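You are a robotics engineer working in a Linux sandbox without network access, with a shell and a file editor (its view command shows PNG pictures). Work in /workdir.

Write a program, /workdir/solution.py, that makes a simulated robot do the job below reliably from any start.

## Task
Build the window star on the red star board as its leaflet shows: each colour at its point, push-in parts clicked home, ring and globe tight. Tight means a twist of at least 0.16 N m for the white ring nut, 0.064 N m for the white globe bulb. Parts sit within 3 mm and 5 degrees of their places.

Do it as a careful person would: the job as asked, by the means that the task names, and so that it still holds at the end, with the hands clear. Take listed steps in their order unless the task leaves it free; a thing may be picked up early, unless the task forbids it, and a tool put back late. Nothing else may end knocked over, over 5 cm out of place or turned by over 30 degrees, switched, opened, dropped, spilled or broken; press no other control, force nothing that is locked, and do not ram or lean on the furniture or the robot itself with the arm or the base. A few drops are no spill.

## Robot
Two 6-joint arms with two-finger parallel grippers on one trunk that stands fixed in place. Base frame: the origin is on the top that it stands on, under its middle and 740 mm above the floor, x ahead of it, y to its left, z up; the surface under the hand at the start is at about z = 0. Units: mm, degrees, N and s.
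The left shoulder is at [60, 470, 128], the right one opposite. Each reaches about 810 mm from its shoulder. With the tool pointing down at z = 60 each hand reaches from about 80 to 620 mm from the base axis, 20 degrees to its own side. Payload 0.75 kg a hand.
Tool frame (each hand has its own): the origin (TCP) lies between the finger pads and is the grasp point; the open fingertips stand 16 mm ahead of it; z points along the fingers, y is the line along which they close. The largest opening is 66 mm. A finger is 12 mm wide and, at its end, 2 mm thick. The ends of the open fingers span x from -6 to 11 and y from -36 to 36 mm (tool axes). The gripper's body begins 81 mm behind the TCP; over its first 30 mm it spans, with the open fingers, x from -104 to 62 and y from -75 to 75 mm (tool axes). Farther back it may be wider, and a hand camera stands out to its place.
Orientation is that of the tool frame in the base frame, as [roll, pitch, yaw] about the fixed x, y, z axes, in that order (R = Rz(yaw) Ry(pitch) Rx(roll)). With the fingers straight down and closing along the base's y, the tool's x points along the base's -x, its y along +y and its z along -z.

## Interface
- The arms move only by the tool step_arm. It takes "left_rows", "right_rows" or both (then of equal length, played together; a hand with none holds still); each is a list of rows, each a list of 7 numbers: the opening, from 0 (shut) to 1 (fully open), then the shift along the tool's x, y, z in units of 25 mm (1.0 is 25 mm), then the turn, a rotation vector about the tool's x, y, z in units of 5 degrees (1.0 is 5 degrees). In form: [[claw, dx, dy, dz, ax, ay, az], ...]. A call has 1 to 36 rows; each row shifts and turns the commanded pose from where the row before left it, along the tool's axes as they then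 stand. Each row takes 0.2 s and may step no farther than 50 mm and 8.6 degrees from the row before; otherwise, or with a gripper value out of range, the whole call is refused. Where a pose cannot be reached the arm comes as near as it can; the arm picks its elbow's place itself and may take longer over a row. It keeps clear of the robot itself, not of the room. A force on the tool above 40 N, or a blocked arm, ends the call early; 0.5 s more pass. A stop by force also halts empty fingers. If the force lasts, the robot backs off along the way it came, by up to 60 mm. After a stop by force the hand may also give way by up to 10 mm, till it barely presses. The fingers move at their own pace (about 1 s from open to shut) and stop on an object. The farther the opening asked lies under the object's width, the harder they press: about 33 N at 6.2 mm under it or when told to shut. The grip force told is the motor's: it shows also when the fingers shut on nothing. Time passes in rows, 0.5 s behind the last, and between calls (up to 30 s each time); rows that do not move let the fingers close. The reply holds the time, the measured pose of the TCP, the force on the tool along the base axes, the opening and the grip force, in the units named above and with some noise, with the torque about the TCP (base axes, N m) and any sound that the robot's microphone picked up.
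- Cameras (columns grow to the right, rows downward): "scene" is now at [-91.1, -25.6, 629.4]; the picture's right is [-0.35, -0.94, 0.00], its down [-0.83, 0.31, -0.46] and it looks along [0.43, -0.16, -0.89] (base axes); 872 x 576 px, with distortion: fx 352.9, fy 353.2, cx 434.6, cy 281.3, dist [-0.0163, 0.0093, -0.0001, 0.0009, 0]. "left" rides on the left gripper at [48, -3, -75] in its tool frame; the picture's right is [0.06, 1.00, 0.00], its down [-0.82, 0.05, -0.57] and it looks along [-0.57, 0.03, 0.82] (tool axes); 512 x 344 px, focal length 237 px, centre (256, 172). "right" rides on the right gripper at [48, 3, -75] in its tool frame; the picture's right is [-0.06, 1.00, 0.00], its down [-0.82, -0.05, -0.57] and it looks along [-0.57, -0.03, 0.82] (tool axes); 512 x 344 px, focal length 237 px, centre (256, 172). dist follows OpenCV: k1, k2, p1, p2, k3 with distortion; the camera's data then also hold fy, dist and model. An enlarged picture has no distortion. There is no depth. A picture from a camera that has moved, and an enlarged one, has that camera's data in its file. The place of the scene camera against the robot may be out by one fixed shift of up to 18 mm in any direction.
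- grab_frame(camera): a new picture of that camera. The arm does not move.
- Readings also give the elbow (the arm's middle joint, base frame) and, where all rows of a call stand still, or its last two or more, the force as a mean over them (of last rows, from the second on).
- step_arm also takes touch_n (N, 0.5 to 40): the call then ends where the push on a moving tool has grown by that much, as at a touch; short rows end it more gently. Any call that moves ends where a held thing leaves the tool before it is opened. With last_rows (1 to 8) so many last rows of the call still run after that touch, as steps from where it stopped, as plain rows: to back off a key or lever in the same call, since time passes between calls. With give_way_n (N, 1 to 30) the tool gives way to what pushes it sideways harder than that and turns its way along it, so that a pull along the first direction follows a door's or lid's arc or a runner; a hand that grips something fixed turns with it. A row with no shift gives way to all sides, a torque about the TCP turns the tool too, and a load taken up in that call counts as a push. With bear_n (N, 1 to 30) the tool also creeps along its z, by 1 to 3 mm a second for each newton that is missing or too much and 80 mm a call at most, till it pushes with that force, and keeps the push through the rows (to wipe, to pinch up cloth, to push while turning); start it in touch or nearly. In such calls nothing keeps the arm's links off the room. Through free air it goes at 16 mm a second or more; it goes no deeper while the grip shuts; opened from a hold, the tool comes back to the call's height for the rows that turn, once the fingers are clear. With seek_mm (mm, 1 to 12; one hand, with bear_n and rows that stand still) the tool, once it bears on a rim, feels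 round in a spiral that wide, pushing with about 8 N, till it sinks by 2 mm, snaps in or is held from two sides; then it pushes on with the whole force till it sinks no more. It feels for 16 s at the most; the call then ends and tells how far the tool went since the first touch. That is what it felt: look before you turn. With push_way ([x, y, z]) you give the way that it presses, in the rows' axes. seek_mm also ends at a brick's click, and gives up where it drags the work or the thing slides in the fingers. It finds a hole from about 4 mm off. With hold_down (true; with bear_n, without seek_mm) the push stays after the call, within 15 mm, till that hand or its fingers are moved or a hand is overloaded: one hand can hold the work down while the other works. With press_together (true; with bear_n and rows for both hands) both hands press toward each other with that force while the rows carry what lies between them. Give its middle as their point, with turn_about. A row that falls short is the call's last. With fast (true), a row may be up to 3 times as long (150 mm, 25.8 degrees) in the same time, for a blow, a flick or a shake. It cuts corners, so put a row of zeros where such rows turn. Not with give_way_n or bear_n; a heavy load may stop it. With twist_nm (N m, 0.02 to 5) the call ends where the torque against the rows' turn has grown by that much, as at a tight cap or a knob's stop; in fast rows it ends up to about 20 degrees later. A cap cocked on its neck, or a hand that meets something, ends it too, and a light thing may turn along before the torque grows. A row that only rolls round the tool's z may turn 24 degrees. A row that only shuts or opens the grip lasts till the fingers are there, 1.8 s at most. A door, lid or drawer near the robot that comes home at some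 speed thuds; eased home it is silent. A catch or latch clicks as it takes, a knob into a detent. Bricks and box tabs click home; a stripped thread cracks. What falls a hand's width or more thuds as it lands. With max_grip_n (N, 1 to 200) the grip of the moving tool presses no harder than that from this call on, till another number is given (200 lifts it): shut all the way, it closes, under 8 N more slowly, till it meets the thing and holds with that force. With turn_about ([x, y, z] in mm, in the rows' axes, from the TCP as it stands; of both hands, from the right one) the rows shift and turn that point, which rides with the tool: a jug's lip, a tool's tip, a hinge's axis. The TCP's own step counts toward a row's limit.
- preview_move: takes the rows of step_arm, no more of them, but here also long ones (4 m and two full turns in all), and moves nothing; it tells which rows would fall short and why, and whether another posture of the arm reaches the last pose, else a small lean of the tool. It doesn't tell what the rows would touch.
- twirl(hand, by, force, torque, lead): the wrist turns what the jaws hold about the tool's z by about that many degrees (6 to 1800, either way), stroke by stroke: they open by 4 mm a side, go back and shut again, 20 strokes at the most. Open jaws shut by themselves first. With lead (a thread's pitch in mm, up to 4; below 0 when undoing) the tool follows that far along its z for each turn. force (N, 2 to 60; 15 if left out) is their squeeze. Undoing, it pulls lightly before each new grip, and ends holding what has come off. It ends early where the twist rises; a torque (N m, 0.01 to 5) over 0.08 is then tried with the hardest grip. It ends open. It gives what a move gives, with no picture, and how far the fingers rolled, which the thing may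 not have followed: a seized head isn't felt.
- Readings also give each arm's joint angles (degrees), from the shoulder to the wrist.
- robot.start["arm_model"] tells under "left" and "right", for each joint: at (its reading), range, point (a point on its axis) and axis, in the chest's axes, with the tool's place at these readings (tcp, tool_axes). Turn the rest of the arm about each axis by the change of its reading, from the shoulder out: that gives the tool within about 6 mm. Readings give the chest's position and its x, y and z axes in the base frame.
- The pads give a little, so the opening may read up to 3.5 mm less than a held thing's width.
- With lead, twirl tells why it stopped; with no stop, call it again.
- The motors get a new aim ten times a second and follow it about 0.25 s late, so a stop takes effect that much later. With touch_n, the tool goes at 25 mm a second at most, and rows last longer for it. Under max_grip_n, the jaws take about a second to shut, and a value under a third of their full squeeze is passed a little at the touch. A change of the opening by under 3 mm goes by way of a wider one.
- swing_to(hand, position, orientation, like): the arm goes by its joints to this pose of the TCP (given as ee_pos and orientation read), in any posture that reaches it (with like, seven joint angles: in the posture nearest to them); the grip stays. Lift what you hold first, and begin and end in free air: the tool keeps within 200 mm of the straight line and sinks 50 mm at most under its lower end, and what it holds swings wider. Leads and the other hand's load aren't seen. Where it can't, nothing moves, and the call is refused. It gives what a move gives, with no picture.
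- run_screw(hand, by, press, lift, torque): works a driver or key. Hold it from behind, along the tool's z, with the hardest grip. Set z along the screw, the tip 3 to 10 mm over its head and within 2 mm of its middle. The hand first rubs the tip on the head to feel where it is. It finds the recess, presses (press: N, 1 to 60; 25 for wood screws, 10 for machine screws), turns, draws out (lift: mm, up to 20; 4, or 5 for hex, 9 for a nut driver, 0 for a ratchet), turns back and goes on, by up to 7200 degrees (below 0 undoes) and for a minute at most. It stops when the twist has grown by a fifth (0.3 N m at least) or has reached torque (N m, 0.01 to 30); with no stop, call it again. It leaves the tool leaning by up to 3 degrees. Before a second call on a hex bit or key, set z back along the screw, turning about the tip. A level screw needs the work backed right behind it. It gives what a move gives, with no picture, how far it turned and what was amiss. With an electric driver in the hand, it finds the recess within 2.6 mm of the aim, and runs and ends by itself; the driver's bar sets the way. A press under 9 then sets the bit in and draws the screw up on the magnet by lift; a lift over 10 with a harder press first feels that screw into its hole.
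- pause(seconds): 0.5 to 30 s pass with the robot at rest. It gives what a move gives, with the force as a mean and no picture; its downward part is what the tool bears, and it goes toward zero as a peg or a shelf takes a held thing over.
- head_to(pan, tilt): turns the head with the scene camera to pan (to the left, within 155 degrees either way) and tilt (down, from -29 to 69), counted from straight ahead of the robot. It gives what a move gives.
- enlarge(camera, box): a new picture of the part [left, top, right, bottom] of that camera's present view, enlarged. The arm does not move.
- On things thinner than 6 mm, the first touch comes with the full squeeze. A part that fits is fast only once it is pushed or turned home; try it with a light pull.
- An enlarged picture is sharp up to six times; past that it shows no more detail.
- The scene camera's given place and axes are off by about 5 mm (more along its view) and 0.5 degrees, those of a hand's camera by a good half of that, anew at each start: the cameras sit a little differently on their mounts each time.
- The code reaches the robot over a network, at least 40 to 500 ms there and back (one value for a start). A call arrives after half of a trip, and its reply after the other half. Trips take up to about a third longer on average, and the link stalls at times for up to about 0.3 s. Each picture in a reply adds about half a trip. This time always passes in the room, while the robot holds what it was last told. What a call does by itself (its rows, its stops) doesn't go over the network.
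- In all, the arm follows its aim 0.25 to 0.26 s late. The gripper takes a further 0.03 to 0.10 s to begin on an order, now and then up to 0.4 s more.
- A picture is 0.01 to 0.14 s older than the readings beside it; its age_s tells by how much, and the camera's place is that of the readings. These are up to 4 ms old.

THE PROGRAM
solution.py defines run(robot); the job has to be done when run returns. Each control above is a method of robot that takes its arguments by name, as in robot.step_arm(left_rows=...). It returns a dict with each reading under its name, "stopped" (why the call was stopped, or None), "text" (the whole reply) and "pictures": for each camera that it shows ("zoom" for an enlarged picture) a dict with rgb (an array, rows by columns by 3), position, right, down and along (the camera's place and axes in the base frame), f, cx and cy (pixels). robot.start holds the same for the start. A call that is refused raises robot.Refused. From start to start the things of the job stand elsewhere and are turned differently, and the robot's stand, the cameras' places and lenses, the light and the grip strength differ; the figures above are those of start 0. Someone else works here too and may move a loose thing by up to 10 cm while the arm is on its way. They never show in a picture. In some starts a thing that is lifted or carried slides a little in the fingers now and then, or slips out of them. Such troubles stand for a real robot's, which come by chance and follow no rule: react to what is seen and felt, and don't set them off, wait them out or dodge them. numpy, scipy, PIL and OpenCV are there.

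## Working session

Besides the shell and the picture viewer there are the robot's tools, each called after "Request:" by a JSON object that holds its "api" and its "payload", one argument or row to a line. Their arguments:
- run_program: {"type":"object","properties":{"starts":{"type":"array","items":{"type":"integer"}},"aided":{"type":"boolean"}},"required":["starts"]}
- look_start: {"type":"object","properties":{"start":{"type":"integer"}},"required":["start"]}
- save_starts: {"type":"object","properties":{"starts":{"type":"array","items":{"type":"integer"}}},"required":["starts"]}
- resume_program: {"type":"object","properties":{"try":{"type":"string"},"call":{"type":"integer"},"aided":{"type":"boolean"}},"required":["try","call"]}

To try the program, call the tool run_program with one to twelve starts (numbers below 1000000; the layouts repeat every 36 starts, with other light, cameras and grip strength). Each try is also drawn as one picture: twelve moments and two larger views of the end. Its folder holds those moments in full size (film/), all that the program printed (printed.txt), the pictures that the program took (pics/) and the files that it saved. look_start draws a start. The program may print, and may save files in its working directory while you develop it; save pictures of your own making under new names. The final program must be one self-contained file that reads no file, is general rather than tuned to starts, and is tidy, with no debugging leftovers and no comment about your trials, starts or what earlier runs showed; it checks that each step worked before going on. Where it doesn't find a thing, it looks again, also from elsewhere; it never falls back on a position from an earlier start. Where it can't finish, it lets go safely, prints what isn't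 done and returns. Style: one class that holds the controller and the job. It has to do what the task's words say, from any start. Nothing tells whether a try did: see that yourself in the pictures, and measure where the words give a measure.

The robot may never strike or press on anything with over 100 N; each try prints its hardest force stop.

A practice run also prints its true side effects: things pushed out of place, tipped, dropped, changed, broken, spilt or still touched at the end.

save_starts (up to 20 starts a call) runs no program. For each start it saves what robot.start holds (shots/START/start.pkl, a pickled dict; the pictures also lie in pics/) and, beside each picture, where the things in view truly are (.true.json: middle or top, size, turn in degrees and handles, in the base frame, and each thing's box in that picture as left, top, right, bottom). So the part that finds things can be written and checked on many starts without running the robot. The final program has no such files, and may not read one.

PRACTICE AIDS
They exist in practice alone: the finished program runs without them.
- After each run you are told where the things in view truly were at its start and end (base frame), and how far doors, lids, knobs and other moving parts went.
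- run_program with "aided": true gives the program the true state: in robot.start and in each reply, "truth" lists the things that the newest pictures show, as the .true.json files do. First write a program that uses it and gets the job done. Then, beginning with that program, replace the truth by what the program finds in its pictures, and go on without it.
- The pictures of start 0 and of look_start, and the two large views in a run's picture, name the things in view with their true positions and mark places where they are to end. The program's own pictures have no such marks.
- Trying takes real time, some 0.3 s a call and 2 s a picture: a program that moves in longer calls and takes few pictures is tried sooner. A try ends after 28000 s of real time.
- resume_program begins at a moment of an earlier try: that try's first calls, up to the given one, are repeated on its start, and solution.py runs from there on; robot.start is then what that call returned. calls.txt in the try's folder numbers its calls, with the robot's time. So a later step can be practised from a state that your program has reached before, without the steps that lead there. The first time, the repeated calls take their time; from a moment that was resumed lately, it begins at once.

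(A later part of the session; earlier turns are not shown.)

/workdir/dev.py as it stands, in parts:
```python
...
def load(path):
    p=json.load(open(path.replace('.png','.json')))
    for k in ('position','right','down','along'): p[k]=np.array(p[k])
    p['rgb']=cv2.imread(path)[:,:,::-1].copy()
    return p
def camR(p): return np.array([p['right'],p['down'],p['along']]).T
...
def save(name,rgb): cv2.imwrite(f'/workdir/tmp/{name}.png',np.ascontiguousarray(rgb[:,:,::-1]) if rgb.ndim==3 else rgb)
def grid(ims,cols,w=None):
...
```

View /workdir/tmp/a.png

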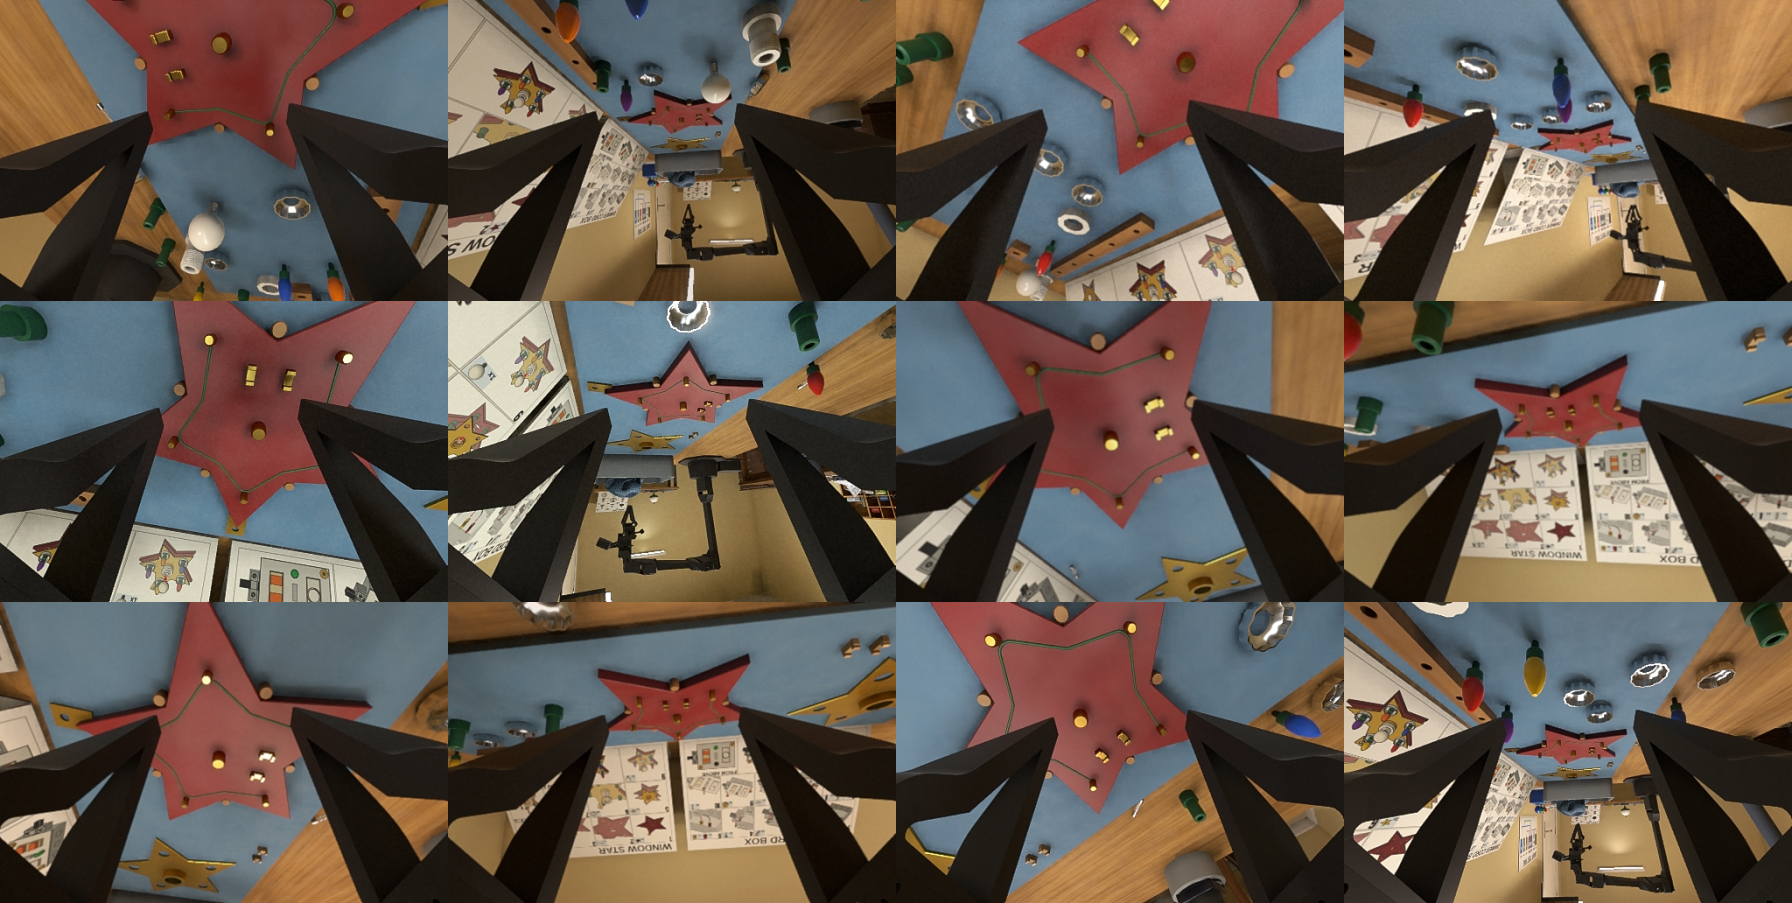

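View /workdir/tmp/b.png

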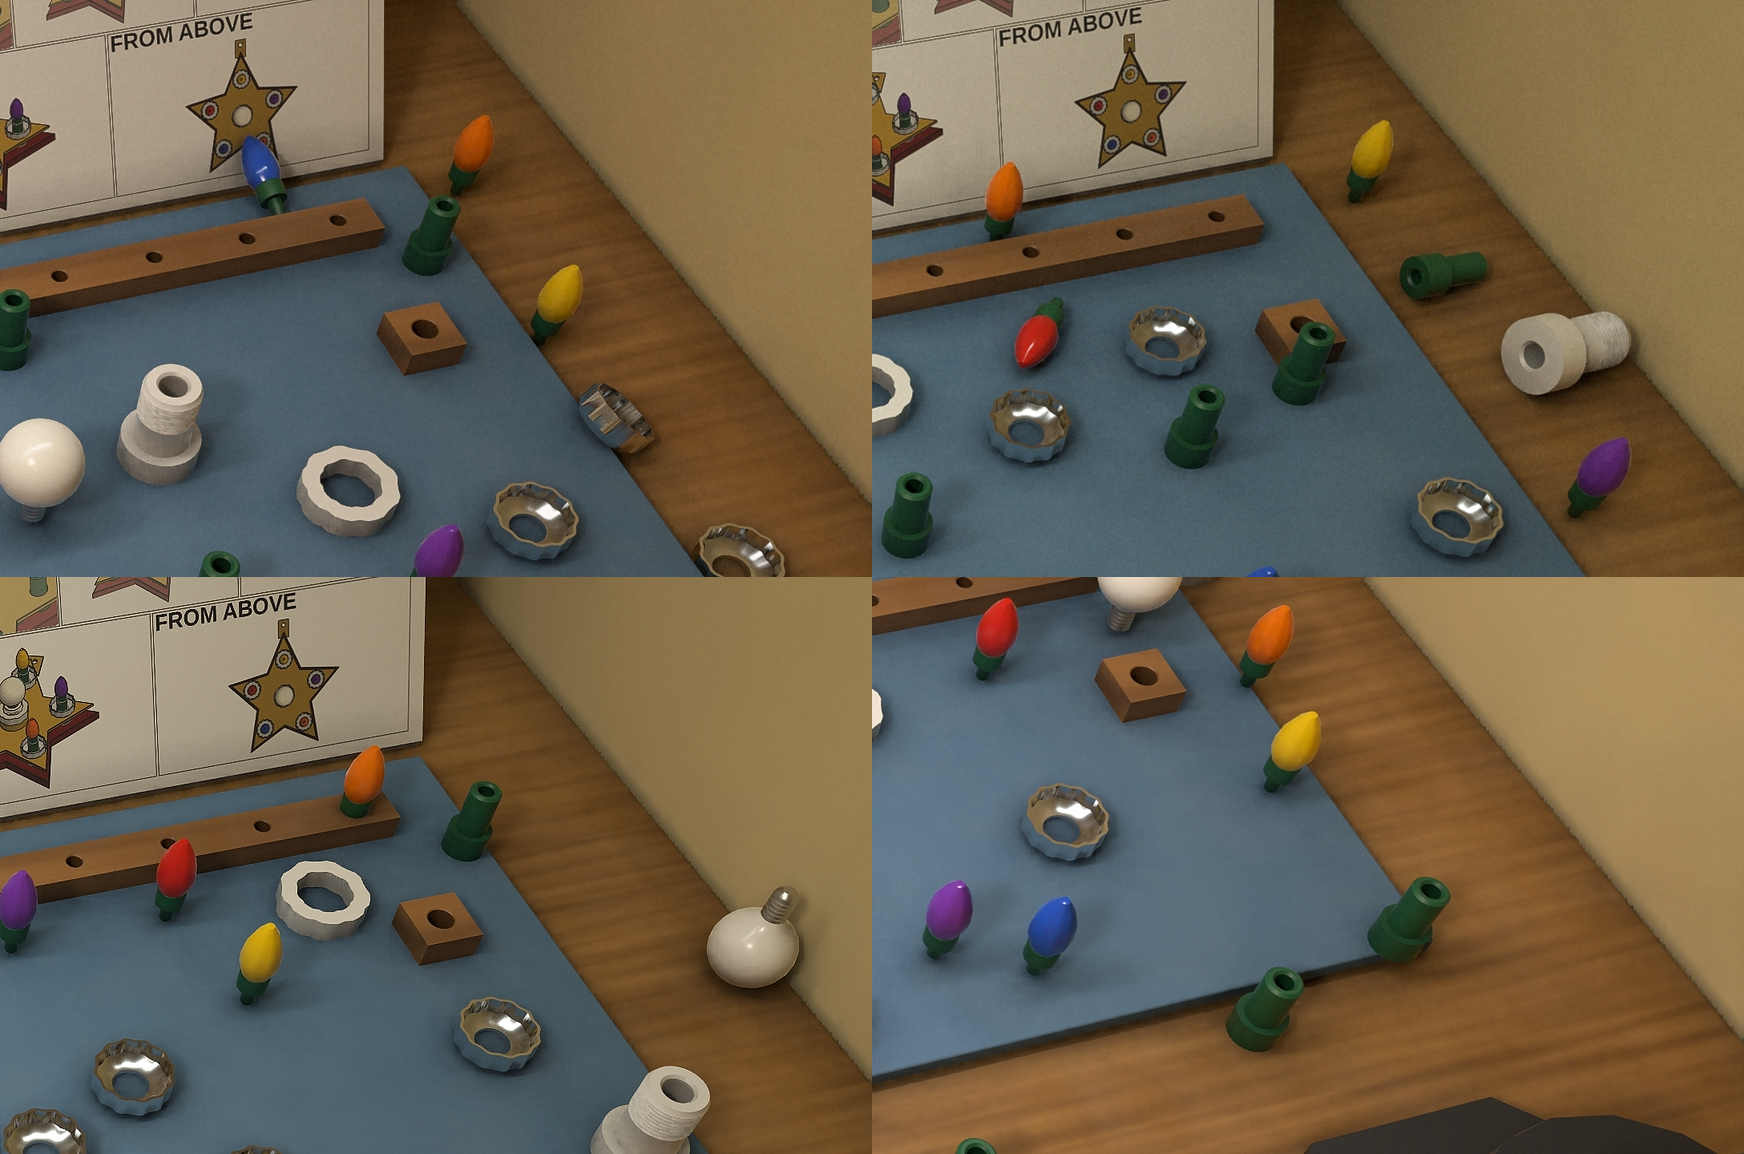

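```bash
cd /workdir; cat > exp/fit1.py <<'E'
import sys; sys.path.insert(0,'/workdir')
from dev import *
from scipy.ndimage import gaussian_filter1d
def star_pts(Ro,Ri,z,step=4,marg=(8,4)):
    P=[];T=[];N=[]
    for k in range(5):
        a=np.radians(72*k); tip=Ro*np.array([np.cos(a),np.sin(a)])
        for s in (1,-1):
            b=a+s*np.radians(36); inn=Ri*np.array([np.cos(b),np.sin(b)])
            d=tip-inn; L=np.linalg.norm(d); d/=L
            n=np.array([-d[1],d[0]])*s
            for t in np.linspace(marg[0]/80,1-marg[1]/80,int(70/step)):
                P.append([*(inn+d*L*t),z]);T.append([*d,0]);N.append([*n,0])
    return np.array(P),np.array(T),np.array(N)
def prj(R,t,p,X):
    c=(X-t)@R; z=np.maximum(c[:,2],1)
    return np.c_[c[:,0]/z*p['f']+p['cx'],c[:,1]/z*p['f']+p['cy']],c
def fit(p,F,ok,P,T,N,R,t,sig=(20,12,7,4,2.5,1.5,1.0,1.0),prior=(10,0.06),OFF=0.0):
    R0,t0=R,t
    for s in sig:
        uv,c=prj(R,t,p,P); d=prj(R,t,p,P+T*.1)[0]-uv; d/=np.linalg.norm(d,axis=1)[:,None]+1e-9
        n=np.c_[-d[:,1],d[:,0]]; n*=np.sign(((prj(R,t,p,P+N*.1)[0]-uv)*n).sum(1))[:,None]
        ts=np.linspace(-1,1,61)*(3*s+4); dt=ts[1]-ts[0]
        g=(uv[:,None]+n[:,None]*ts[None,:,None]-OFF).astype(np.float32)
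        pr=cv2.remap(F,g[...,0],g[...,1],cv2.INTER_LINEAR,borderMode=cv2.BORDER_REPLICATE)
        v=cv2.remap(ok,g[...,0],g[...,1],cv2.INTER_NEAREST)
        S=np.maximum(-gaussian_filter1d(pr,max(1,0.7/dt),axis=1,order=1)*max(1,1.2/dt)*2.5,0)*v*(c[:,2:]>10)
        S=np.maximum(S-8,0)**2; S/=S.max(1,keepdims=True)+100
        J=np.zeros((len(P),6)); z=np.maximum(c[:,2],1)
        gc=np.c_[n*p['f']/z[:,None],-(n*c[:,:2]).sum(1)*p['f']/z**2]@R.T
        J[:,:3]=-gc; J[:,3:]=-np.cross(P-t,gc)
        x=np.zeros(6); e0=np.r_[t-t0,Rot.from_matrix(R@R0.T).as_rotvec()]; W0=np.diag([prior[0]**-2]*3+[prior[1]**-2]*3)
        for it in range(4):
            w=S*np.exp(-.5*((ts[None]-(J@x)[:,None])/max(s,1.5))**2); m=w.sum(1)+1e-9
            k=w.argmax(1); w2=S*(np.abs(np.arange(61)[None]-k[:,None])<=max(2,2.0/dt)); tg=(w2*ts).sum(1)/(w2.sum(1)+1e-9)
            r=tg-J@x; wt=w.max(1)/(1+(r/(s*.5))**2)/(s*.5)**2
            H=J.T@(J*wt[:,None])+W0
            x=np.linalg.solve(H,J.T@(wt*tg)-W0@e0)
        t=t+x[:3]; R=Rot.from_rotvec(x[3:]).as_matrix()@R
    r=tg-J@x; good=(w.max(1)>.3)&(abs(r)<1)
    return R,t,dict(H=H,n=good.sum(),rms=np.sqrt(np.mean(r[good]**2)),idx=np.where(good)[0],uv=(uv+n*tg[:,None])[good],nn=n[good])
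if __name__=='__main__':
    P,T,N=star_pts(125,62,23); P+=[372.5,-85,0]
    out={}
    for s in (0,1,2,5,6,11):
        log=pickle.load(open(f'runs/005_start{s}/log.pkl','rb'))
        rs=[log[i-1][2] for i,l in enumerate(log) if l[0]=='grab_frame' and l[1]['camera']=='right']
        fs=sorted(glob.glob(f'runs/005_start{s}/pics/*_right.png'))[1:]
        ps=[load(f) for f in fs]
        dark=np.percentile([p['rgb'].max(2) for p in ps],80,axis=0)<70
        ok=(1-cv2.dilate(dark.astype(np.uint8),np.ones((9,9)))).astype(np.float32); ok[:2]=0; ok[:,:2]=0; ok[:,-2:]=0
        out[s]=[]; ims=[]
        for p,r in zip(ps,rs):
            im=p['rgb'].astype(np.float32); F=im[...,0]-2*im[...,1]+im[...,2]
            R0=Rot.from_matrix(camR(p)).as_matrix()
            best=None
            for k in range(6):
                dR=Rot.from_rotvec(np.random.normal(0,.03,3)*(k>0)).as_matrix()
                c=fit(p,F,ok,P,T,N,dR@R0,p['position'])
                if best is None or c[2]['n']>best[2]['n']: best=c
            R,t,i=best
            Rt=Rot.from_euler('xyz',r['right_orientation'],degrees=True).as_matrix()
            dw=Rot.from_matrix(R@R0.T).as_rotvec(degrees=True)
            tcp=t+R@R0.T@(np.array(r['right_ee_pos'])-p['position'])
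            if len(out[s])%6==0: print(s,len(out[s]),i['n'],round(i['rms'],2),'dtcp',tcp-r['right_ee_pos'],'dw',dw,'tool',Rt.T@dw)
            out[s].append(dict(p={k:v for k,v in p.items() if k!='rgb'},r=r,R=R,t=t,R0=R0,**i))
    pickle.dump(out,open('tmp/fit1.pkl','wb'))
E
time python3 exp/fit1.py
```

```text
0 0 69 0.13 dtcp [ 1.2  -0.49  3.09] dw [ 1.33  1.62 -1.26] tool [1.86 1.21 1.02]
0 6 86 0.22 dtcp [ 0.21 -0.58  0.92] dw [ 1.31  1.34 -1.08] tool [0.59 1.91 0.82]
0 12 124 0.19 dtcp [0.42 1.64 3.09] dw [ 1.5   1.66 -1.49] tool [-0.98  1.83  1.71]
0 18 117 0.16 dtcp [-1.95  2.53  3.08] dw [ 1.35  1.59 -1.7 ] tool [-1.62  0.67  2.03]
0 24 106 0.12 dtcp [-4.14  2.13  3.34] dw [ 1.5   1.45 -1.49] tool [-1.97 -0.97  1.31]
0 30 136 0.21 dtcp [-3.94 -0.34  2.4 ] dw [ 1.71  1.52 -1.57] tool [-0.75 -2.06  1.7 ]
0 36 150 0.27 dtcp [4.14 7.81 5.11] dw [ 1.64 -1.02 -1.27] tool [ 1.01 -1.91  0.82]
0 42 165 0.23 dtcp [-1.6   2.19  5.45] dw [ 2.05  0.67 -1.21] tool [ 0.92 -2.16  0.77]
0 48 138 0.25 dtcp [ 0.81 -1.84 -1.01] dw [ 0.42  1.82 -1.62] tool [1.   1.9  1.23]
1 0 73 0.16 dtcp [ 0.87 -1.35 -2.28] dw [ 0.71 -0.02 -2.47] tool [0.18 1.07 2.33]
1 6 87 0.25 dtcp [ 2.07 -1.53 -3.34] dw [ 1.37 -0.9  -2.12] tool [-1.18  0.89  2.24]
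1 12 123 0.2 dtcp [ 3.6   2.21 -1.18] dw [ 1.7  -0.11 -2.54] tool [-1.69  0.08  2.55]
1 18 129 0.29 dtcp [ 2.32  4.91 -0.36] dw [ 1.86  0.01 -2.54] tool [-1.32 -1.06  2.65]
1 24 103 0.17 dtcp [-1.18  5.14 -1.52] dw [ 1.61 -0.27 -2.6 ] tool [-0.46 -1.81  2.44]
1 30 137 0.23 dtcp [-2.16  3.88 -1.17] dw [ 1.8   0.18 -2.52] tool [ 0.58 -1.66  2.56]
1 36 155 0.26 dtcp [6.49 8.04 1.29] dw [ 0.89 -0.09 -2.46] tool [ 1.37 -0.84  2.07]
1 42 163 0.24 dtcp [-1.35  6.28  1.13] dw [ 0.63  0.7  -2.46] tool [ 1.29 -0.89  2.12]
1 48 142 0.26 dtcp [ 2.6   0.83 -2.76] dw [ 2.04  0.38 -1.2 ] tool [-0.67  0.8   2.16]
2 0 71 0.16 dtcp [-3.7   0.91  3.34] dw [ 1.23  0.43 -2.71] tool [0.74 1.52 2.49]
2 6 82 0.23 dtcp [-3.51 -1.36  1.43] dw [ 1.68  0.08 -2.35] tool [-0.47  1.7   2.29]
2 12 120 0.22 dtcp [ 0.36 -1.67  2.3 ] dw [ 2.03  0.58 -2.81] tool [-1.81  0.81  2.91]
2 18 131 0.16 dtcp [2.32 0.08 3.04] dw [ 2.17  0.75 -2.91] tool [-1.85 -0.56  3.16]
2 24 103 0.15 dtcp [2.46 3.12 2.07] dw [ 1.89  0.55 -2.83] tool [-1.34 -1.76  2.64]
2 30 128 0.21 dtcp [1.72 4.94 2.96] dw [ 1.93  0.79 -2.85] tool [ 0.05 -1.98  2.93]
2 36 159 0.25 dtcp [8.2  2.91 5.09] dw [ 1.35 -0.6  -2.88] tool [ 1.83 -1.46  2.24]
2 42 165 0.24 dtcp [4.48 4.91 4.94] dw [ 1.22  0.79 -2.71] tool [ 1.55 -1.45  2.23]
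2 48 141 0.23 dtcp [-2.36 -4.21 -0.97] dw [ 1.95  1.18 -1.61] tool [-0.22  1.58  2.28]
5 0 77 0.16 dtcp [-3.82 -0.91  2.13] dw [ 2.32 -0.3   2.11] tool [ 0.03  2.   -2.43]
5 6 82 0.18 dtcp [-2.79 -2.25 -0.12] dw [2.28 0.08 2.49] tool [-1.48  1.76 -2.47]
5 12 128 0.19 dtcp [0.27 0.21 2.51] dw [ 2.35 -0.3   2.09] tool [-2.33  0.6  -2.05]
5 18 127 0.2 dtcp [0.61 2.71 3.64] dw [ 1.87 -0.3   2.02] tool [-1.84 -0.87 -1.87]
5 24 101 0.11 dtcp [-0.92  4.44  1.68] dw [2.33 0.1  2.03] tool [-0.86 -1.95 -2.24]
5 30 123 0.19 dtcp [-2.37  4.52  2.27] dw [ 1.94 -0.13  2.12] tool [ 0.66 -1.86 -2.09]
5 36 135 0.31 dtcp [ 5.62 12.14 -1.14] dw [-0.79 -2.84  0.79] tool [ 1.72 -0.48 -2.47]
5 42 161 0.22 dtcp [-1.09  5.45  3.22] dw [ 1.58 -2.34  1.14] tool [ 1.38 -0.51 -2.66]
5 48 151 0.26 dtcp [-2.04 -0.9   1.41] dw [-0.12  1.83  2.41] tool [-1.23  1.73 -2.17]
6 0 72 0.13 dtcp [-1.15  3.02  2.38] dw [-0.28 -1.02 -3.71] tool [-0.93  0.46  3.71]
6 6 92 0.29 dtcp [-3.25  2.52  0.88] dw [ 0.65 -1.81 -3.29] tool [-1.39 -0.07  3.54]
6 12 132 0.23 dtcp [-3.6   0.89  2.79] dw [ 0.9  -0.47 -3.55] tool [-1.02 -0.62  3.49]
6 18 118 0.2 dtcp [-3.51  0.46  2.81] dw [ 0.66 -0.19 -3.5 ] tool [-0.02 -0.84  3.46]
6 24 104 0.12 dtcp [-2.5  -0.53  2.46] dw [-0.18 -1.02 -3.66] tool [ 0.85 -0.55  3.67]
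6 30 136 0.18 dtcp [-0.9  -0.65  2.89] dw [ 0.13 -0.7  -3.56] tool [0.9  0.23 3.51]
6 36 160 0.29 dtcp [-0.64  1.96  0.31] dw [ 0.04  1.86 -3.23] tool [0.79 0.75 3.57]
6 42 164 0.19 dtcp [-1.41  0.13 -0.79] dw [-1.59  1.45 -3.2 ] tool [0.58 0.85 3.72]
6 48 146 0.24 dtcp [-6.67  2.63 -0.6 ] dw [ 2.91 -0.81 -1.77] tool [-1.11 -0.18  3.32]
11 0 75 0.12 dtcp [0.17 9.66 2.09] dw [-1.12 -2.65 -0.49] tool [-2.79 -0.57  0.68]
11 6 97 0.19 dtcp [-2.81 10.81  2.23] dw [-0.25 -3.12 -0.1 ] tool [-2.48 -1.82  0.63]
11 12 130 0.17 dtcp [-4.84  7.18  3.24] dw [ 0.06 -2.92 -0.2 ] tool [-0.88 -2.78 -0.12]
11 18 122 0.21 dtcp [-4.6   4.9   3.57] dw [ 0.03 -2.71  0.09] tool [ 1.09 -2.43 -0.49]
11 24 103 0.12 dtcp [-2.17  2.87  2.83] dw [-0.37 -3.   -0.28] tool [ 2.91 -0.82  0.34]
11 30 132 0.16 dtcp [0.61 2.36 3.73] dw [-0.3 -2.4 -0. ] tool [ 2.16  1.1  -0.15]
11 36 156 0.25 dtcp [-7.56 -1.65 -4.68] dw [-2.46  1.37 -0.86] tool [0.38 2.81 0.77]
11 42 147 0.18 dtcp [-1.17  0.12 -5.39] dw [-2.77 -0.53 -0.7 ] tool [-0.02  2.75  0.93]
11 48 144 0.22 dtcp [-10.56  13.53   2.95] dw [ 1.96 -2.17  1.53] tool [-2.77 -1.74  0.41]
real	0m20.921s
user	0m20.666s
sys	0m0.181s
```

```bash
cd /workdir; cat > exp/kin.py <<'E'
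import numpy as np
from scipy.spatial.transform import Rotation as Rot
def rz(a): c,s=np.cos(a),np.sin(a); return np.array([[c,-s,0],[s,c,0],[0,0,1]])
def ry(a): c,s=np.cos(a),np.sin(a); return np.array([[c,0,s],[0,1,0],[-s,0,c]])
def fk(q,side=1):
    q=np.radians(q); S=np.array([60,-470*side,128.])
    R1=rz(side*q[0]); R2=R1@ry(q[1]); E=S+R2@[59.55,0,300]; R3=R2@ry(q[2]); W=E+R3@[0,0,300]; R4=R3@rz(side*q[3]); R5=R4@ry(q[4]); R6=R5@rz(side*q[5]); p=W+R6@[0,0,199.7]
    A=np.array([side*R1[:,2],R2[:,1],R3[:,1],side*R4[:,2],R5[:,1],side*R6[:,2]]); O=np.array([S,S,E,W,W,W])
    return p,R6,np.r_[np.cross(A,p-O).T,A.T],(R1,R2,R3,R4,R5,R6),O
E
cat > exp/cal1.py <<'E'
import sys; sys.path[:0]=['/workdir','/workdir/exp']
from dev import *
from kin import *
out=pickle.load(open('tmp/fit1.pkl','rb'))
def sk(v): return np.array([[0,-v[2],v[1]],[v[2],0,-v[0]],[-v[1],v[0],0]])
def feats(o,name):
    r=o['r']; q=np.delete(r['right_joint angles'],2); p,R,J,Rs,O=fk(q); c=o['p']['position']
    def rot(a,org): return np.r_[np.cross(a,c-org),a]*np.pi/180
    def tr(a): return np.r_[a,0,0,0]
    A=J[3:].T
    tau=J[:3].T@r['right_wrist_force']/1000+J[3:].T@r['right_moment']
    g=[np.cross(O[3]+R[:,2]*70-O[j],[0,0,-1])@A[j]/300 for j in range(6)]
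    F={'he':[(tr(R[:,i]),2.5) for i in range(3)]+[(rot(R[:,i],c),.3) for i in range(3)],
       'off':[(rot(A[j],O[j]),2) for j in range(6)],
       'offtcp':[(rot(A[j],p),2) for j in range(6)],
       'world':[(tr(a),3) for a in np.eye(3)],
       'worldrot':[(rot(a,p),2) for a in np.eye(3)],
       'toolrot':[(rot(R[:,i],p),2) for i in range(3)],
       'grav':[(rot(A[j],O[j])*g[j],2) for j in (1,2,3,4)],
       'fric':[(rot(A[j],O[j])*np.tanh(tau[j]/[.5,.5,.5,.2,.2,.05][j]),.5) for j in range(6)],
       'dir':[(rot(A[j],O[j])*np.tanh(o['dq'][j]),.5) for j in range(6)],
       'gain':[(rot(A[j],O[j])*q[j]/57,1) for j in range(6)],
       'harm':[(rot(A[j],O[j])*f(np.radians(q[j])),1) for j in range(6) for f in (np.sin,np.cos)],
       'harm2':[(rot(A[j],O[j])*f(2*np.radians(q[j])),1) for j in range(6) for f in (np.sin,np.cos)],
       'harmtcp':[(rot(A[j],p)*f(np.radians(q[j])),1) for j in range(6) for f in (np.sin,np.cos)],
       'link':[(tr(Rs[j][:,i]),3) for j in range(5) for i in range(3)],
       'linkrot':[(rot(Rs[j][:,i],O[j]),1) for j in range(6) for i in range(3)],
       }
    return [f for n in name.split() for f in F[n]]
def run(name,verbose=False):
    res=[]
    for s,os_ in out.items():
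        for i,o in enumerate(os_): o['dq']=np.delete(np.array(o['r']['right_joint angles'])-os_[i-1]['r']['right_joint angles'],2)*(i>0)
        Xs=[];ys=[];Ws=[]
        for o in os_:
            f=feats(o,name); Xs.append(np.array([a for a,b in f]).T); sg=np.array([b for a,b in f])
            ys.append(np.r_[o['t']-o['p']['position'],Rot.from_matrix(o['R']@o['R0'].T).as_rotvec()])
            Ws.append(np.linalg.inv(np.linalg.inv(o['H'])*4+np.diag([.3**2]*3+[.001**2]*3)))
        x=np.linalg.solve(sum(X.T@W@X for X,W in zip(Xs,Ws))+np.diag(sg**-2.),sum(X.T@W@y for X,W,y in zip(Xs,Ws,ys)))
        e=np.array([y-X@x for X,y in zip(Xs,ys)]); chi=np.mean([a@W@a for a,W in zip(e,Ws)])/6
        et=np.array([a[:3]+np.cross(a[3:],np.array(o['r']['right_ee_pos'])-o['p']['position']) for a,o in zip(e,os_)])
        res.append([chi,*et[:36].std(0),*np.degrees(e[:36,3:]).std(0)])
        if verbose: print(s,round(chi,2),x)
    print(name,np.mean(res,0))
if __name__=='__main__':
  for n in ['he off','he off world','he offtcp world','he worldrot toolrot world','he off offtcp world','he off world toolrot','he off world link','he off world link linkrot']: run(n)
  for n in ['grav','fric','dir','gain','harm','harm2','harmtcp','worldrot']: run('he off world offtcp toolrot '+n)
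E
python3 exp/cal1.py
```

```text
he off [1.18 0.44 0.36 0.41 0.19 0.14 0.07]
he off world [0.69 0.39 0.35 0.37 0.17 0.13 0.06]
he offtcp world [2.62 0.54 0.49 0.7  0.21 0.16 0.07]
he worldrot toolrot world [11.62  0.69  0.66  0.69  0.41  0.37  0.18]
he off offtcp world [0.55 0.38 0.33 0.37 0.16 0.12 0.06]
he off world toolrot [0.69 0.39 0.35 0.37 0.18 0.13 0.06]
he off world link [0.44 0.36 0.33 0.36 0.16 0.12 0.06]
he off world link linkrot [0.4  0.36 0.33 0.36 0.16 0.12 0.06]
he off world offtcp toolrot grav [0.51 0.37 0.32 0.37 0.15 0.12 0.06]
he off world offtcp toolrot fric [0.53 0.37 0.33 0.37 0.16 0.12 0.06]
he off world offtcp toolrot dir [0.52 0.37 0.32 0.37 0.16 0.12 0.06]
he off world offtcp toolrot gain [0.45 0.36 0.3  0.37 0.14 0.12 0.06]
he off world offtcp toolrot harm [0.41 0.36 0.3  0.36 0.15 0.12 0.06]
he off world offtcp toolrot harm2 [0.42 0.36 0.31 0.37 0.15 0.12 0.06]
he off world offtcp toolrot harmtcp [0.48 0.38 0.31 0.37 0.14 0.12 0.06]
he off world offtcp toolrot worldrot [0.49 0.38 0.32 0.36 0.15 0.12 0.06]
```

```bash
cd /workdir; cat > tmp/x.py <<'E'
import sys; sys.path[:0]=['/workdir','/workdir/exp']
from cal1 import *
run('he off world',True); run('he off world grav',True); run('he off world grav dir',True); run('he off world grav gain',True)
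for s in (0,1):
  e=[]
  for o in out[s]:
    r=o['r']; q=np.delete(r['right_joint angles'],2); p,R,J,Rs,O=fk(q); Rt=Rot.from_euler('xyz',r['right_orientation'],degrees=True).as_matrix()
    e.append(np.r_[p-r['right_ee_pos'],Rot.from_matrix(Rt.T@R).as_rotvec(degrees=True), Rt.T@(o['p']['position']-r['right_ee_pos']),Rot.from_matrix(Rt.T@o['R0']).as_rotvec(degrees=True), r['right_ee_pos']-r['cmd'][0]])
  print(np.mean(e,0),np.std(e,0),sep='\n')
E
python3 tmp/x.py
```

```text
0 0.4 [-0.51  2.7   0.94 -0.04 -0.09 -0.03 -0.57 -0.32  0.21  2.07  0.08  0.41  0.71 -0.5   1.94]
1 0.59 [-2.3   1.72  4.55 -0.08 -0.46  0.02 -0.3  -0.14  0.28  0.99 -1.17  1.88 -1.23 -0.88  2.73]
2 0.46 [-1.67 -3.16  0.07 -0.19 -0.28  0.08 -0.54 -0.1   0.2   1.68 -1.01  1.68 -1.82 -0.63  2.34]
5 0.78 [-3.1  -1.3   2.41 -0.35  0.03 -0.09 -0.37 -0.4   0.11  1.09 -1.25 -2.7  -4.9  -1.4   1.79]
6 1.01 [ 1.71  0.22 -1.55  0.07 -0.01  0.11  0.08  0.17  0.07 -0.32 -0.99  3.64 -4.03 -0.57  2.85]
11 0.9 [ 3.7   0.45 -2.52  0.15 -0.21  0.02  0.83  0.05  0.03 -2.28 -1.66  1.58 -5.22  2.83  1.14]
he off world [0.69 0.39 0.35 0.37 0.17 0.13 0.06]
0 0.37 [-0.38  2.7   1.43 -0.04 -0.14 -0.03 -0.58 -0.35 -0.22  2.08  0.05  0.4   0.84 -0.35  2.83  0.04  0.5   0.76  0.03]
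1 0.57 [-2.37  1.73  3.8  -0.07 -0.42  0.02 -0.28 -0.37  0.36  0.98 -1.21  1.91 -0.93 -0.76  1.89  0.1   0.01 -0.46 -0.73]
2 0.46 [-1.73 -3.16 -0.2  -0.19 -0.26  0.08 -0.54 -0.1   0.36  1.68 -1.    1.69 -1.85 -0.7   1.91 -0.01 -0.18 -0.34 -0.2 ]
5 0.68 [-2.83 -1.31  3.69 -0.35 -0.07 -0.1  -0.36 -0.48 -0.29  1.11 -1.29 -2.7  -4.61 -1.25  3.81  0.1   0.48  1.66  0.68]
6 0.98 [ 1.64  0.22 -2.33  0.07  0.02  0.11  0.11 -0.16  0.6  -0.33 -1.    3.68 -3.63 -0.41  1.89  0.16 -0.46 -0.52 -0.2 ]
11 0.84 [ 3.89  0.45 -1.58  0.15 -0.28  0.02  0.85 -0.07  0.23 -2.26 -1.66  1.6  -4.91  2.85  2.45  0.1  -0.19  1.11  0.92]
he off world grav [0.65 0.38 0.34 0.37 0.17 0.13 0.06]
0 0.37 [-0.38  2.7   1.47 -0.04 -0.14 -0.03 -0.58 -0.34 -0.21  2.08  0.04  0.4   0.82 -0.39  2.85  0.03  0.48  0.73 -0.03 -0.   -0.   -0.   -0.   -0.01 -0.01]
1 0.56 [-2.37  1.73  4.01 -0.07 -0.42  0.02 -0.28 -0.32  0.46  0.98 -1.19  1.9  -1.03 -0.83  2.02  0.08 -0.13 -0.54 -0.56  0.    0.    0.   -0.02 -0.   -0.01]
2 0.44 [-1.73 -3.15 -0.16 -0.19 -0.26  0.08 -0.53 -0.08  0.42  1.68 -0.98  1.69 -1.82 -0.72  1.84 -0.03 -0.26 -0.41  0.08  0.   -0.   -0.01 -0.01 -0.   -0.02]
5 0.67 [-2.83 -1.3   3.75 -0.35 -0.07 -0.1  -0.37 -0.45 -0.3   1.11 -1.28 -2.7  -4.63 -1.25  3.81  0.07  0.48  1.61  0.7  -0.    0.01 -0.01 -0.01 -0.01 -0.  ]
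6 0.91 [ 1.65  0.21 -1.96  0.07  0.03  0.11  0.09 -0.1   0.81 -0.34 -0.98  3.67 -3.84 -0.44  2.12  0.13 -0.72 -0.68  0.16  0.02 -0.01 -0.02 -0.04 -0.02 -0.01]
11 0.83 [ 3.88  0.45 -1.62  0.14 -0.29  0.02  0.86 -0.09  0.29 -2.27 -1.65  1.6  -4.87  2.8   2.41  0.12 -0.27  1.11  1.03 -0.   -0.02 -0.01 -0.    0.   -0.02]
he off world grav dir [0.63 0.38 0.34 0.37 0.17 0.13 0.06]
0 0.34 [-0.42  2.76  0.37 -0.03 -0.11 -0.03 -0.43  0.11  0.06  2.08 -0.03  0.43  1.11 -0.27  1.7  -0.37  0.59  1.48 -0.05 -0.14  0.19 -0.17  0.23  0.01 -0.02]
1 0.49 [-2.35  1.87  2.11 -0.04 -0.4   0.04  0.04  0.21  0.86  0.97 -1.37  1.95 -0.55 -0.86  1.39 -0.28  0.23 -0.67 -1.16 -0.3  -0.   -0.31  0.1  -0.09  0.01]
2 0.43 [-1.69 -3.14 -1.39 -0.18 -0.25  0.09 -0.42  0.33  0.88  1.68 -0.95  1.69 -1.42 -0.2   1.02 -0.38 -0.02 -0.3  -0.87 -0.13  0.05 -0.29  0.08 -0.14  0.  ]
5 0.62 [-2.81 -1.26  1.94 -0.33 -0.05 -0.1  -0.17  0.34  0.28  1.11 -1.29 -2.68 -4.05 -0.68  2.15 -0.64  0.75  1.63  0.12 -0.21  0.32 -0.37  0.13 -0.1  -0.02]
6 0.87 [ 1.73  0.28 -4.14  0.09  0.03  0.12  0.36  0.47  1.29 -0.35 -0.87  3.69 -3.16  0.11  1.19 -0.29 -0.06 -1.89 -1.63 -0.26 -0.08 -0.48 -0.15 -0.33  0.02]
11 0.77 [ 3.99  0.42 -2.73  0.13 -0.3   0.04  0.91 -0.43  1.35 -2.27 -1.75  1.59 -4.26  3.7   1.19  0.35 -0.69 -1.25  1.34 -0.07 -0.46 -0.28 -0.4   0.05  0.  ]
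he off world grav gain [0.59 0.37 0.31 0.37 0.16 0.13 0.07]
[ -0.05   0.     0.02   0.01   0.03  -0.06  48.05   2.32 -74.89 -26.87 -28.5   90.19   0.47  -0.53  -3.52]
[0.24 0.25 0.27 0.05 0.05 0.05 0.85 0.82 0.51 0.17 0.14 0.1  2.66 2.22 3.56]
[ -0.     0.01   0.06  -0.     0.05  -0.05  48.07   3.49 -74.56 -26.83 -28.46  90.18   0.39  -0.41  -3.97]
[0.21 0.24 0.27 0.05 0.05 0.05 1.04 1.17 0.5  0.19 0.2  0.11 2.52 2.03 3.33]
```

```bash
cd /workdir; cat > tmp/x.py <<'E'
import sys,re,ast; sys.path[:0]=['/workdir','/workdir/exp']
from dev import *
from kin import *
def err(q,pm,om,F,M,pc,Rc):
    q=np.delete(q,2); p,R,J,Rs,O=fk(q); Rm=Rot.from_euler('xyz',om,degrees=True).as_matrix()
    e=np.degrees(np.linalg.solve(J,np.r_[pc-pm,Rot.from_matrix(Rc@Rm.T).as_rotvec()]))
    tau=J[:3].T@F/1000+J[3:].T@M
    return q,e,tau
for l in open('runs/004_start0/printed.txt'):
    m=re.match(r'(\w+)( -?1)? t \S+ (\[.*?\]) (\[.*?\]) F (\[.*?\]) (\[.*?\]) (\[.*?\])',l)
    if not m: continue
    pm,om,F,M,q=[np.array(ast.literal_eval(m.group(i))) for i in range(3,8)]
    if m.group(1)=='start': pc=pm.copy(); Rc=Rot.from_euler('xyz',om,degrees=True).as_matrix()
    if m.group(1)=='big': pc=pc+Rc@[-50,250,75]
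    if m.group(1).startswith('ax'): pc=pc+Rc[:,int(m.group(1)[2])-1]*int(m.group(2))
    q,e,tau=err(q,pm,om,F,M,pc,Rc); print(m.group(1),m.group(2),q[:3],e,tau)
log=pickle.load(open('runs/005_start0/log.pkl','rb'))
for n,k,r in log[12:50]:
    if 'cmd' in r:
        q,e,tau=err(r['right_joint angles'],np.array(r['right_ee_pos']),r['right_orientation'],np.array(r['right_wrist_force']),np.array(r['right_moment']),*r['cmd']); print(q[:5],e,tau)
E
python3 tmp/x.py | sed 's/  */ /g'
```

```text
start None [ 22.7 -12.9 98.3] [ 0. -0. -0. 0. 0. -0.] [ 0.11 -0.11 0.14 0.03 0.1 -0.01]
zero None [ 22.7 -12.9 98.3] [-0.03 -0.05 0.09 0.01 -0.26 -0.03] [-0. 0.17 0.82 -0.01 0.33 0. ]
zero None [ 22.7 -12.8 98.3] [-0.03 -0.06 0.11 0.01 -0.28 -0.03] [-0.22 -0.2 0.57 -0.11 0.45 -0.01]
big None [48.6 24.4 65.2] [ 0.25 0.5 -0.96 0.39 -0.41 0.37] [-0.43 0.8 2.62 -0.3 1.83 -0.09]
zero None [48.6 24.6 65. ] [ 0.27 0.24 -0.53 0.38 -0.58 0.29] [-0.42 1.19 2.92 -0.26 1.86 -0.1 ]
zero None [48.6 24.6 64.9] [ 0.28 0.27 -0.55 0.32 -0.51 0.3 ] [-0.22 1.25 3. -0.16 1.89 -0.09]
zero None [48.6 24.6 64.9] [ 0.29 0.23 -0.48 0.32 -0.55 0.3 ] [-0.07 0.72 2.42 -0.11 1.67 -0.1 ]
ax1 1 [48.6 24.6 64.9] [ 0.31 0.06 -0.17 0.39 -0.63 0.33] [-0.57 -0.03 1.49 -0.3 1.35 -0.11]
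ax1 1 [48.6 24.6 64.9] [ 0.39 -0.11 0.1 0.39 -0.73 0.41] [-0.26 0.28 1.45 -0.13 1.13 -0.08]
ax1 1 [48.8 24.6 64.8] [ 0.31 -0.26 0.29 0.39 -0.76 0.32] [-0.41 0.96 2.97 -0.22 2.04 -0.06]
ax1 1 [48.9 24.6 64.8] [ 0.35 -0.38 0.5 0.32 -0.77 0.36] [-0.33 0.46 1.4 -0.22 0.97 -0.11]
ax1 -1 [48.9 24.6 64.8] [ 0.28 -0.26 0.36 0.32 -0.76 0.29] [-0.28 0.77 2.21 -0.18 1.55 -0.05]
ax1 -1 [48.9 24.8 64.7] [ 0.18 -0.23 0.12 0.38 -0.63 0.2 ] [-0.16 1.28 3. -0.16 1.92 -0.06]
ax1 -1 [48.9 24.9 64.6] [ 0.11 -0.23 0.07 0.31 -0.5 0.13] [-0.07 1.06 2.9 -0.04 1.88 0.03]
ax1 -1 [48.9 25.1 64.3] [-0.01 -0.29 0.09 0.38 -0.54 0.01] [0.04 1.11 3. 0.02 1.96 0.03]
ax1 -1 [48.9 25.3 64. ] [-0.14 -0.34 0.08 0.37 -0.48 -0.12] [-0.04 1.1 3.09 -0.02 2.05 0.06]
ax1 -1 [48.9 25.3 64. ] [-0.22 -0.23 -0.07 0.37 -0.43 -0.2 ] [0.04 0.74 2.84 0.02 2.04 0.04]
ax1 1 [48.9 25.4 64. ] [-0.1 -0.36 0.13 0.31 -0.43 -0.08] [0.17 0.54 2.31 0.09 1.76 0.05]
ax1 1 [48.9 25.4 63.9] [-0.01 -0.55 0.45 0.31 -0.57 0.01] [0.76 0.36 0.67 0.29 0.44 0.04]
ax2 1 [48.9 25.4 63.9] [ 0.04 -0.36 0.16 0.38 -0.53 0.06] [-0.46 0.81 2.68 -0.21 1.84 0. ]
ax2 1 [48.9 25.4 63.9] [ 0.15 -0.27 -0.04 0.31 -0.48 0.17] [-0.01 0.55 2.48 -0. 1.85 -0.02]
ax2 1 [48.9 25.7 63.6] [ 0.21 -0.34 -0.01 0.38 -0.39 0.23] [-0. 0.88 3.09 -0.07 2.17 -0.06]
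ax2 1 [48.9 25.9 63.2] [ 0.29 -0.36 0.09 0.39 -0.46 0.31] [ 0.07 0.65 2.74 0. 2.01 -0.09]
ax2 -1 [48.9 25.9 63.1] [ 0.23 -0.57 0.44 0.32 -0.53 0.25] [-0.13 0.27 0.42 -0.1 0.28 -0.11]
ax2 -1 [48.9 25.9 63.1] [ 0.11 -0.73 0.68 0.39 -0.54 0.13] [ 0.39 -0.32 -0.12 0.15 0.12 -0.04]
ax2 -1 [48.9 25.9 63.1] [ 0.02 -0.89 0.94 0.39 -0.64 0.04] [ 0.08 -0.32 -0.73 -0.01 -0.44 -0.02]
ax2 -1 [48.9 25.9 63.2] [-0.02 -1.1 1.19 0.31 -0.74 0. ] [-0.47 -0.98 -2.13 -0.17 -1.26 -0. ]
ax2 -1 [48.9 25.9 63.6] [-0.11 -1.3 1.16 0.3 -0.67 -0.09] [-0.15 -0.71 -2.03 -0.07 -1.36 0.02]
ax2 -1 [48.9 25.9 63.9] [-0.18 -1.4 1.12 0.29 -0.66 -0.16] [-0.2 -0.81 -2.64 -0.11 -1.81 0.02]
ax2 1 [48.9 25.9 63.9] [-0.1 -1.21 0.79 0.29 -0.52 -0.08] [-0.17 -0.53 -1.4 -0.09 -0.93 0.01]
ax2 1 [48.9 25.9 63.9] [-0.02 -1.03 0.52 0.29 -0.43 0. ] [ 0.37 -0.06 -0.57 0.17 -0.48 0.03]
ax3 1 [48.9 25.8 63.9] [-0.02 -1.03 0.72 0.29 -0.63 0. ] [-0.09 -0.42 -0.79 -0.1 -0.49 0.02]
ax3 1 [48.9 25.8 63.9] [-0.02 -1.07 0.97 0.29 -0.84 0. ] [ 0.28 0.06 -0.98 0.07 -0.84 0.01]
ax3 1 [48.9 25.8 63.9] [-0.04 -1.04 1.12 0.38 -0.81 -0.03] [ 0.01 -0.76 -1.89 0.03 -1.18 0.01]
ax3 1 [48.9 25.8 64.1] [-0.03 -1.09 1.16 0.31 -0.73 -0.02] [-0.36 -1.27 -2.57 -0.15 -1.46 -0.01]
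ax3 -1 [48.9 25.8 64.2] [-0.03 -1.05 0.9 0.31 -0.51 -0.02] [ 0.28 -0.21 -0.98 0.1 -0.8 0.01]
ax3 -1 [48.9 25.8 64.2] [-0.01 -1.06 0.7 0.29 -0.58 0.01] [-0.27 0.72 0.83 -0.14 0.26 -0.01]
ax3 -1 [48.9 25.8 64.2] [-0.01 -1.03 0.5 0.28 -0.55 0.01] [-0.01 0.74 0.04 -0.02 -0.44 -0.01]
ax3 -1 [48.9 25.8 64.2] [-0.01 -1.03 0.33 0.28 -0.38 0.01] [ 0.19 0.28 -0.03 0.03 -0.24 -0.01]
ax3 -1 [48.9 25.8 64.1] [-0.02 -0.93 -0.02 0.27 -0.28 0. ] [-0.27 1.2 0.82 -0.13 0.01 0.02]
ax3 -1 [48.9 25.8 64.1] [-0.03 -0.91 -0.17 0.33 -0.36 0. ] [-0.24 1.57 2.1 -0.14 0.91 -0.03]
ax3 1 [48.9 25.8 63.8] [-0.02 -0.97 0.43 0.26 -0.82 0.01] [0.16 0.99 1.38 0.09 0.72 0.01]
ax3 1 [48.9 25.8 63.8] [-0.03 -0.98 0.66 0.27 -0.9 -0. ] [-0.28 0.54 0.89 -0.14 0.53 0.02]
pause None [48.9 25.8 63.7] [-0.02 -0.98 0.72 0.28 -0.82 0. ] [0.17 0.42 0.73 0.07 0.46 0.03]
shut None [48.9 25.8 63.7] [-0.05 -0.93 0.71 0.58 -0.6 -0.02] [-0.02 -0.37 -1.05 0.06 -0.67 -0. ]
[45.6 31.5 68.8 6.2 86.4] [ 0.36 0.36 -0.76 0.46 -0.2 0.46] [-0.36 0.75 2.8 -0.38 1.92 -0.09]
[55.2 21.7 85.4 1.9 67.7] [-0.11 -1.39 0.65 0.55 -0.4 -0.15] [-0.18 -0.33 -2.71 -0.02 -1.82 -0.06]
[50.1 25.7 78.4 2. 82.4] [-0.14 0.28 -0.61 0.31 0.11 -0.47] [0.07 0.86 2.75 0.12 1.7 0.08]
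[56.8 25.6 77.6 -7.4 81.4] [ 0.04 -1.51 -0.03 0.08 -0.56 0.31] [-0.21 1.15 0.46 -0.05 -0.18 -0.07]
[48.6 18. 88.3 9.1 70.8] [-0.44 -1.28 0.96 1.07 -0.43 -0.84] [-0.23 -0.24 -2.59 0.11 -1.74 0.07]
[53.9 23.7 78.9 -6.3 73.3] [ 0.34 -0.08 -0.28 0.04 -0.23 0.21] [-0.19 0.66 2.57 0.08 1.63 -0.06]
[57.8 27.9 72.7 -4.8 87.9] [ 0.3 -0.23 -0.11 0.49 -0.03 -0.15] [-0.28 0.58 2.73 -0.01 1.91 0.09]
[54.4 22.3 82.8 -3.7 72. ] [-0.29 -1.73 1.37 0.73 -1.02 -0.59] [ 0.3 -0.06 -2.65 0.11 -1.99 0.09]
[50. 29.3 70.7 -0.2 90.1] [-0.32 -0.34 0.1 0.6 -0.3 -0.46] [0.42 0.95 2.83 0.18 1.76 0.1 ]
[ 56.6 29.7 70.9 -10.4 80.2] [ 0.15 -0.18 0.92 -0.13 -0.8 0.31] [-0.56 -1.66 -0.98 -0.34 0.06 -0.06]
[ 57.2 28.3 76.7 -11.3 75.1] [ 0.41 -1.77 1.25 0.12 -0.76 -0.32] [ 0.06 -0.24 -2.45 -0.12 -1.8 0.1 ]
[49.4 27.8 76.1 -2.3 83.3] [-0.15 -1.04 -0.14 0.68 0.05 -0.4 ] [0.11 1.28 1.87 0.04 0.79 0.06]
[55.3 16.5 91. 2.7 66.3] [-0.11 -1.36 0.73 0.81 -0.49 -0.72] [-0.01 -0.27 -2.47 0.02 -1.67 0.03]
[51.6 22.3 85.5 9.8 72.5] [-0.5 0.36 -0.96 0.81 0.37 -0.6 ] [ 0.38 1.01 2.76 -0.07 1.54 0.06]
[55.5 13.5 99.2 -4.3 58. ] [ 0.28 -1.37 0.76 0.15 -0.41 0.23] [-0.08 0.26 -1.86 -0.11 -1.34 -0.03]
[55.6 12.9 99.5 -4.1 62. ] [ 0.45 -1.14 -0.04 0.57 0.02 -0.62] [-0.14 0.55 -0.78 -0.06 -0.82 0.06]
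[53.2 29.6 72.4 -3. 86.4] [-0.37 -0.06 -0.54 0.39 0.11 -0.35] [0.01 0.75 2.6 0.21 1.76 0.12]
[50.6 19.4 90.7 6.4 67.2] [-0.23 -1.38 1.05 0.98 -0.7 -0.75] [-0.32 -0.39 -2.6 -0.01 -1.69 0.09]
[ 52.3 9.8 101.7 1.8 58.4] [ 0.3 -1.29 0.68 0.5 -0.28 -0.68] [-0.17 -0.15 -2.68 0.1 -1.68 0.1 ]
```

```bash
cd /workdir
python3 - <<'E'
from dev import *
a=load('runs/004_start0/pics/055_zoom.png');b=load('runs/004_start0/pics/054_zoom.png');c=load('runs/004_start0/pics/053_right.png')
g=lambda p: cv2.cvtColor(p['rgb'],cv2.COLOR_RGB2GRAY).astype(np.float32)
for A in (a,c):
    W=np.array([[.5,0,128],[0,.5,86]],np.float32)
    print(cv2.findTransformECC(g(b),g(A),W,cv2.MOTION_AFFINE,(3,200,1e-7),None,5)[1]@[256,172,1])
E
cat > exp/geo1.py <<'E'
import sys; sys.path[:0]=['/workdir','/workdir/exp']
from dev import *
out=pickle.load(open('tmp/fit1.pkl','rb'))
def views(s):
    fs=sorted(glob.glob(f'runs/005_start{s}/pics/*_right.png'))[1:]
    return [dict(load(f),R=o['R'],t=o['t']-[372.5,-85,23]) for f,o in zip(fs,out[s])]
def ortho(v,o,a,b,w,h,res):
    X=np.array(o)+np.arange(-w/2,w/2,res)[None,:,None]*np.array(a)+np.arange(-h/2,h/2,res)[:,None,None]*np.array(b)
    c=(X-v['t'])@v['R']; 
    return cv2.remap(v['rgb'],(c[...,0]/c[...,2]*v['f']+v['cx']).astype(np.float32),(c[...,1]/c[...,2]*v['f']+v['cy']).astype(np.float32),cv2.INTER_CUBIC)
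V=views(2)
def med(o,w,h,res):
    S=np.array([ortho(v,o,[0,-1,0],[-1,0,0],w,h,res) for v in V[:36]]).astype(np.float32)
    S[(S.max(3)<70)&(np.ptp(S,axis=3)<15)]=np.nan
    return np.nan_to_num(np.nanmedian(S,0)).astype(np.uint8)
big=med([15,0,1],260,280,.33)
sm=[med(o+[z],40,40,.2) for o in ([0,0],[-72*np.cos(np.pi/5),72*np.sin(np.pi/5)],[-40,0]) for z in (0,7,9,11,13)]
g=grid(sm,5); 
save('a',np.hstack([big,np.vstack([g,np.zeros((big.shape[0]-600,1000,3),np.uint8)])]))
E
python3 exp/geo1.py 2>/dev/null
```

```text
[255.73 171.59]
[255.76 171.67]
```

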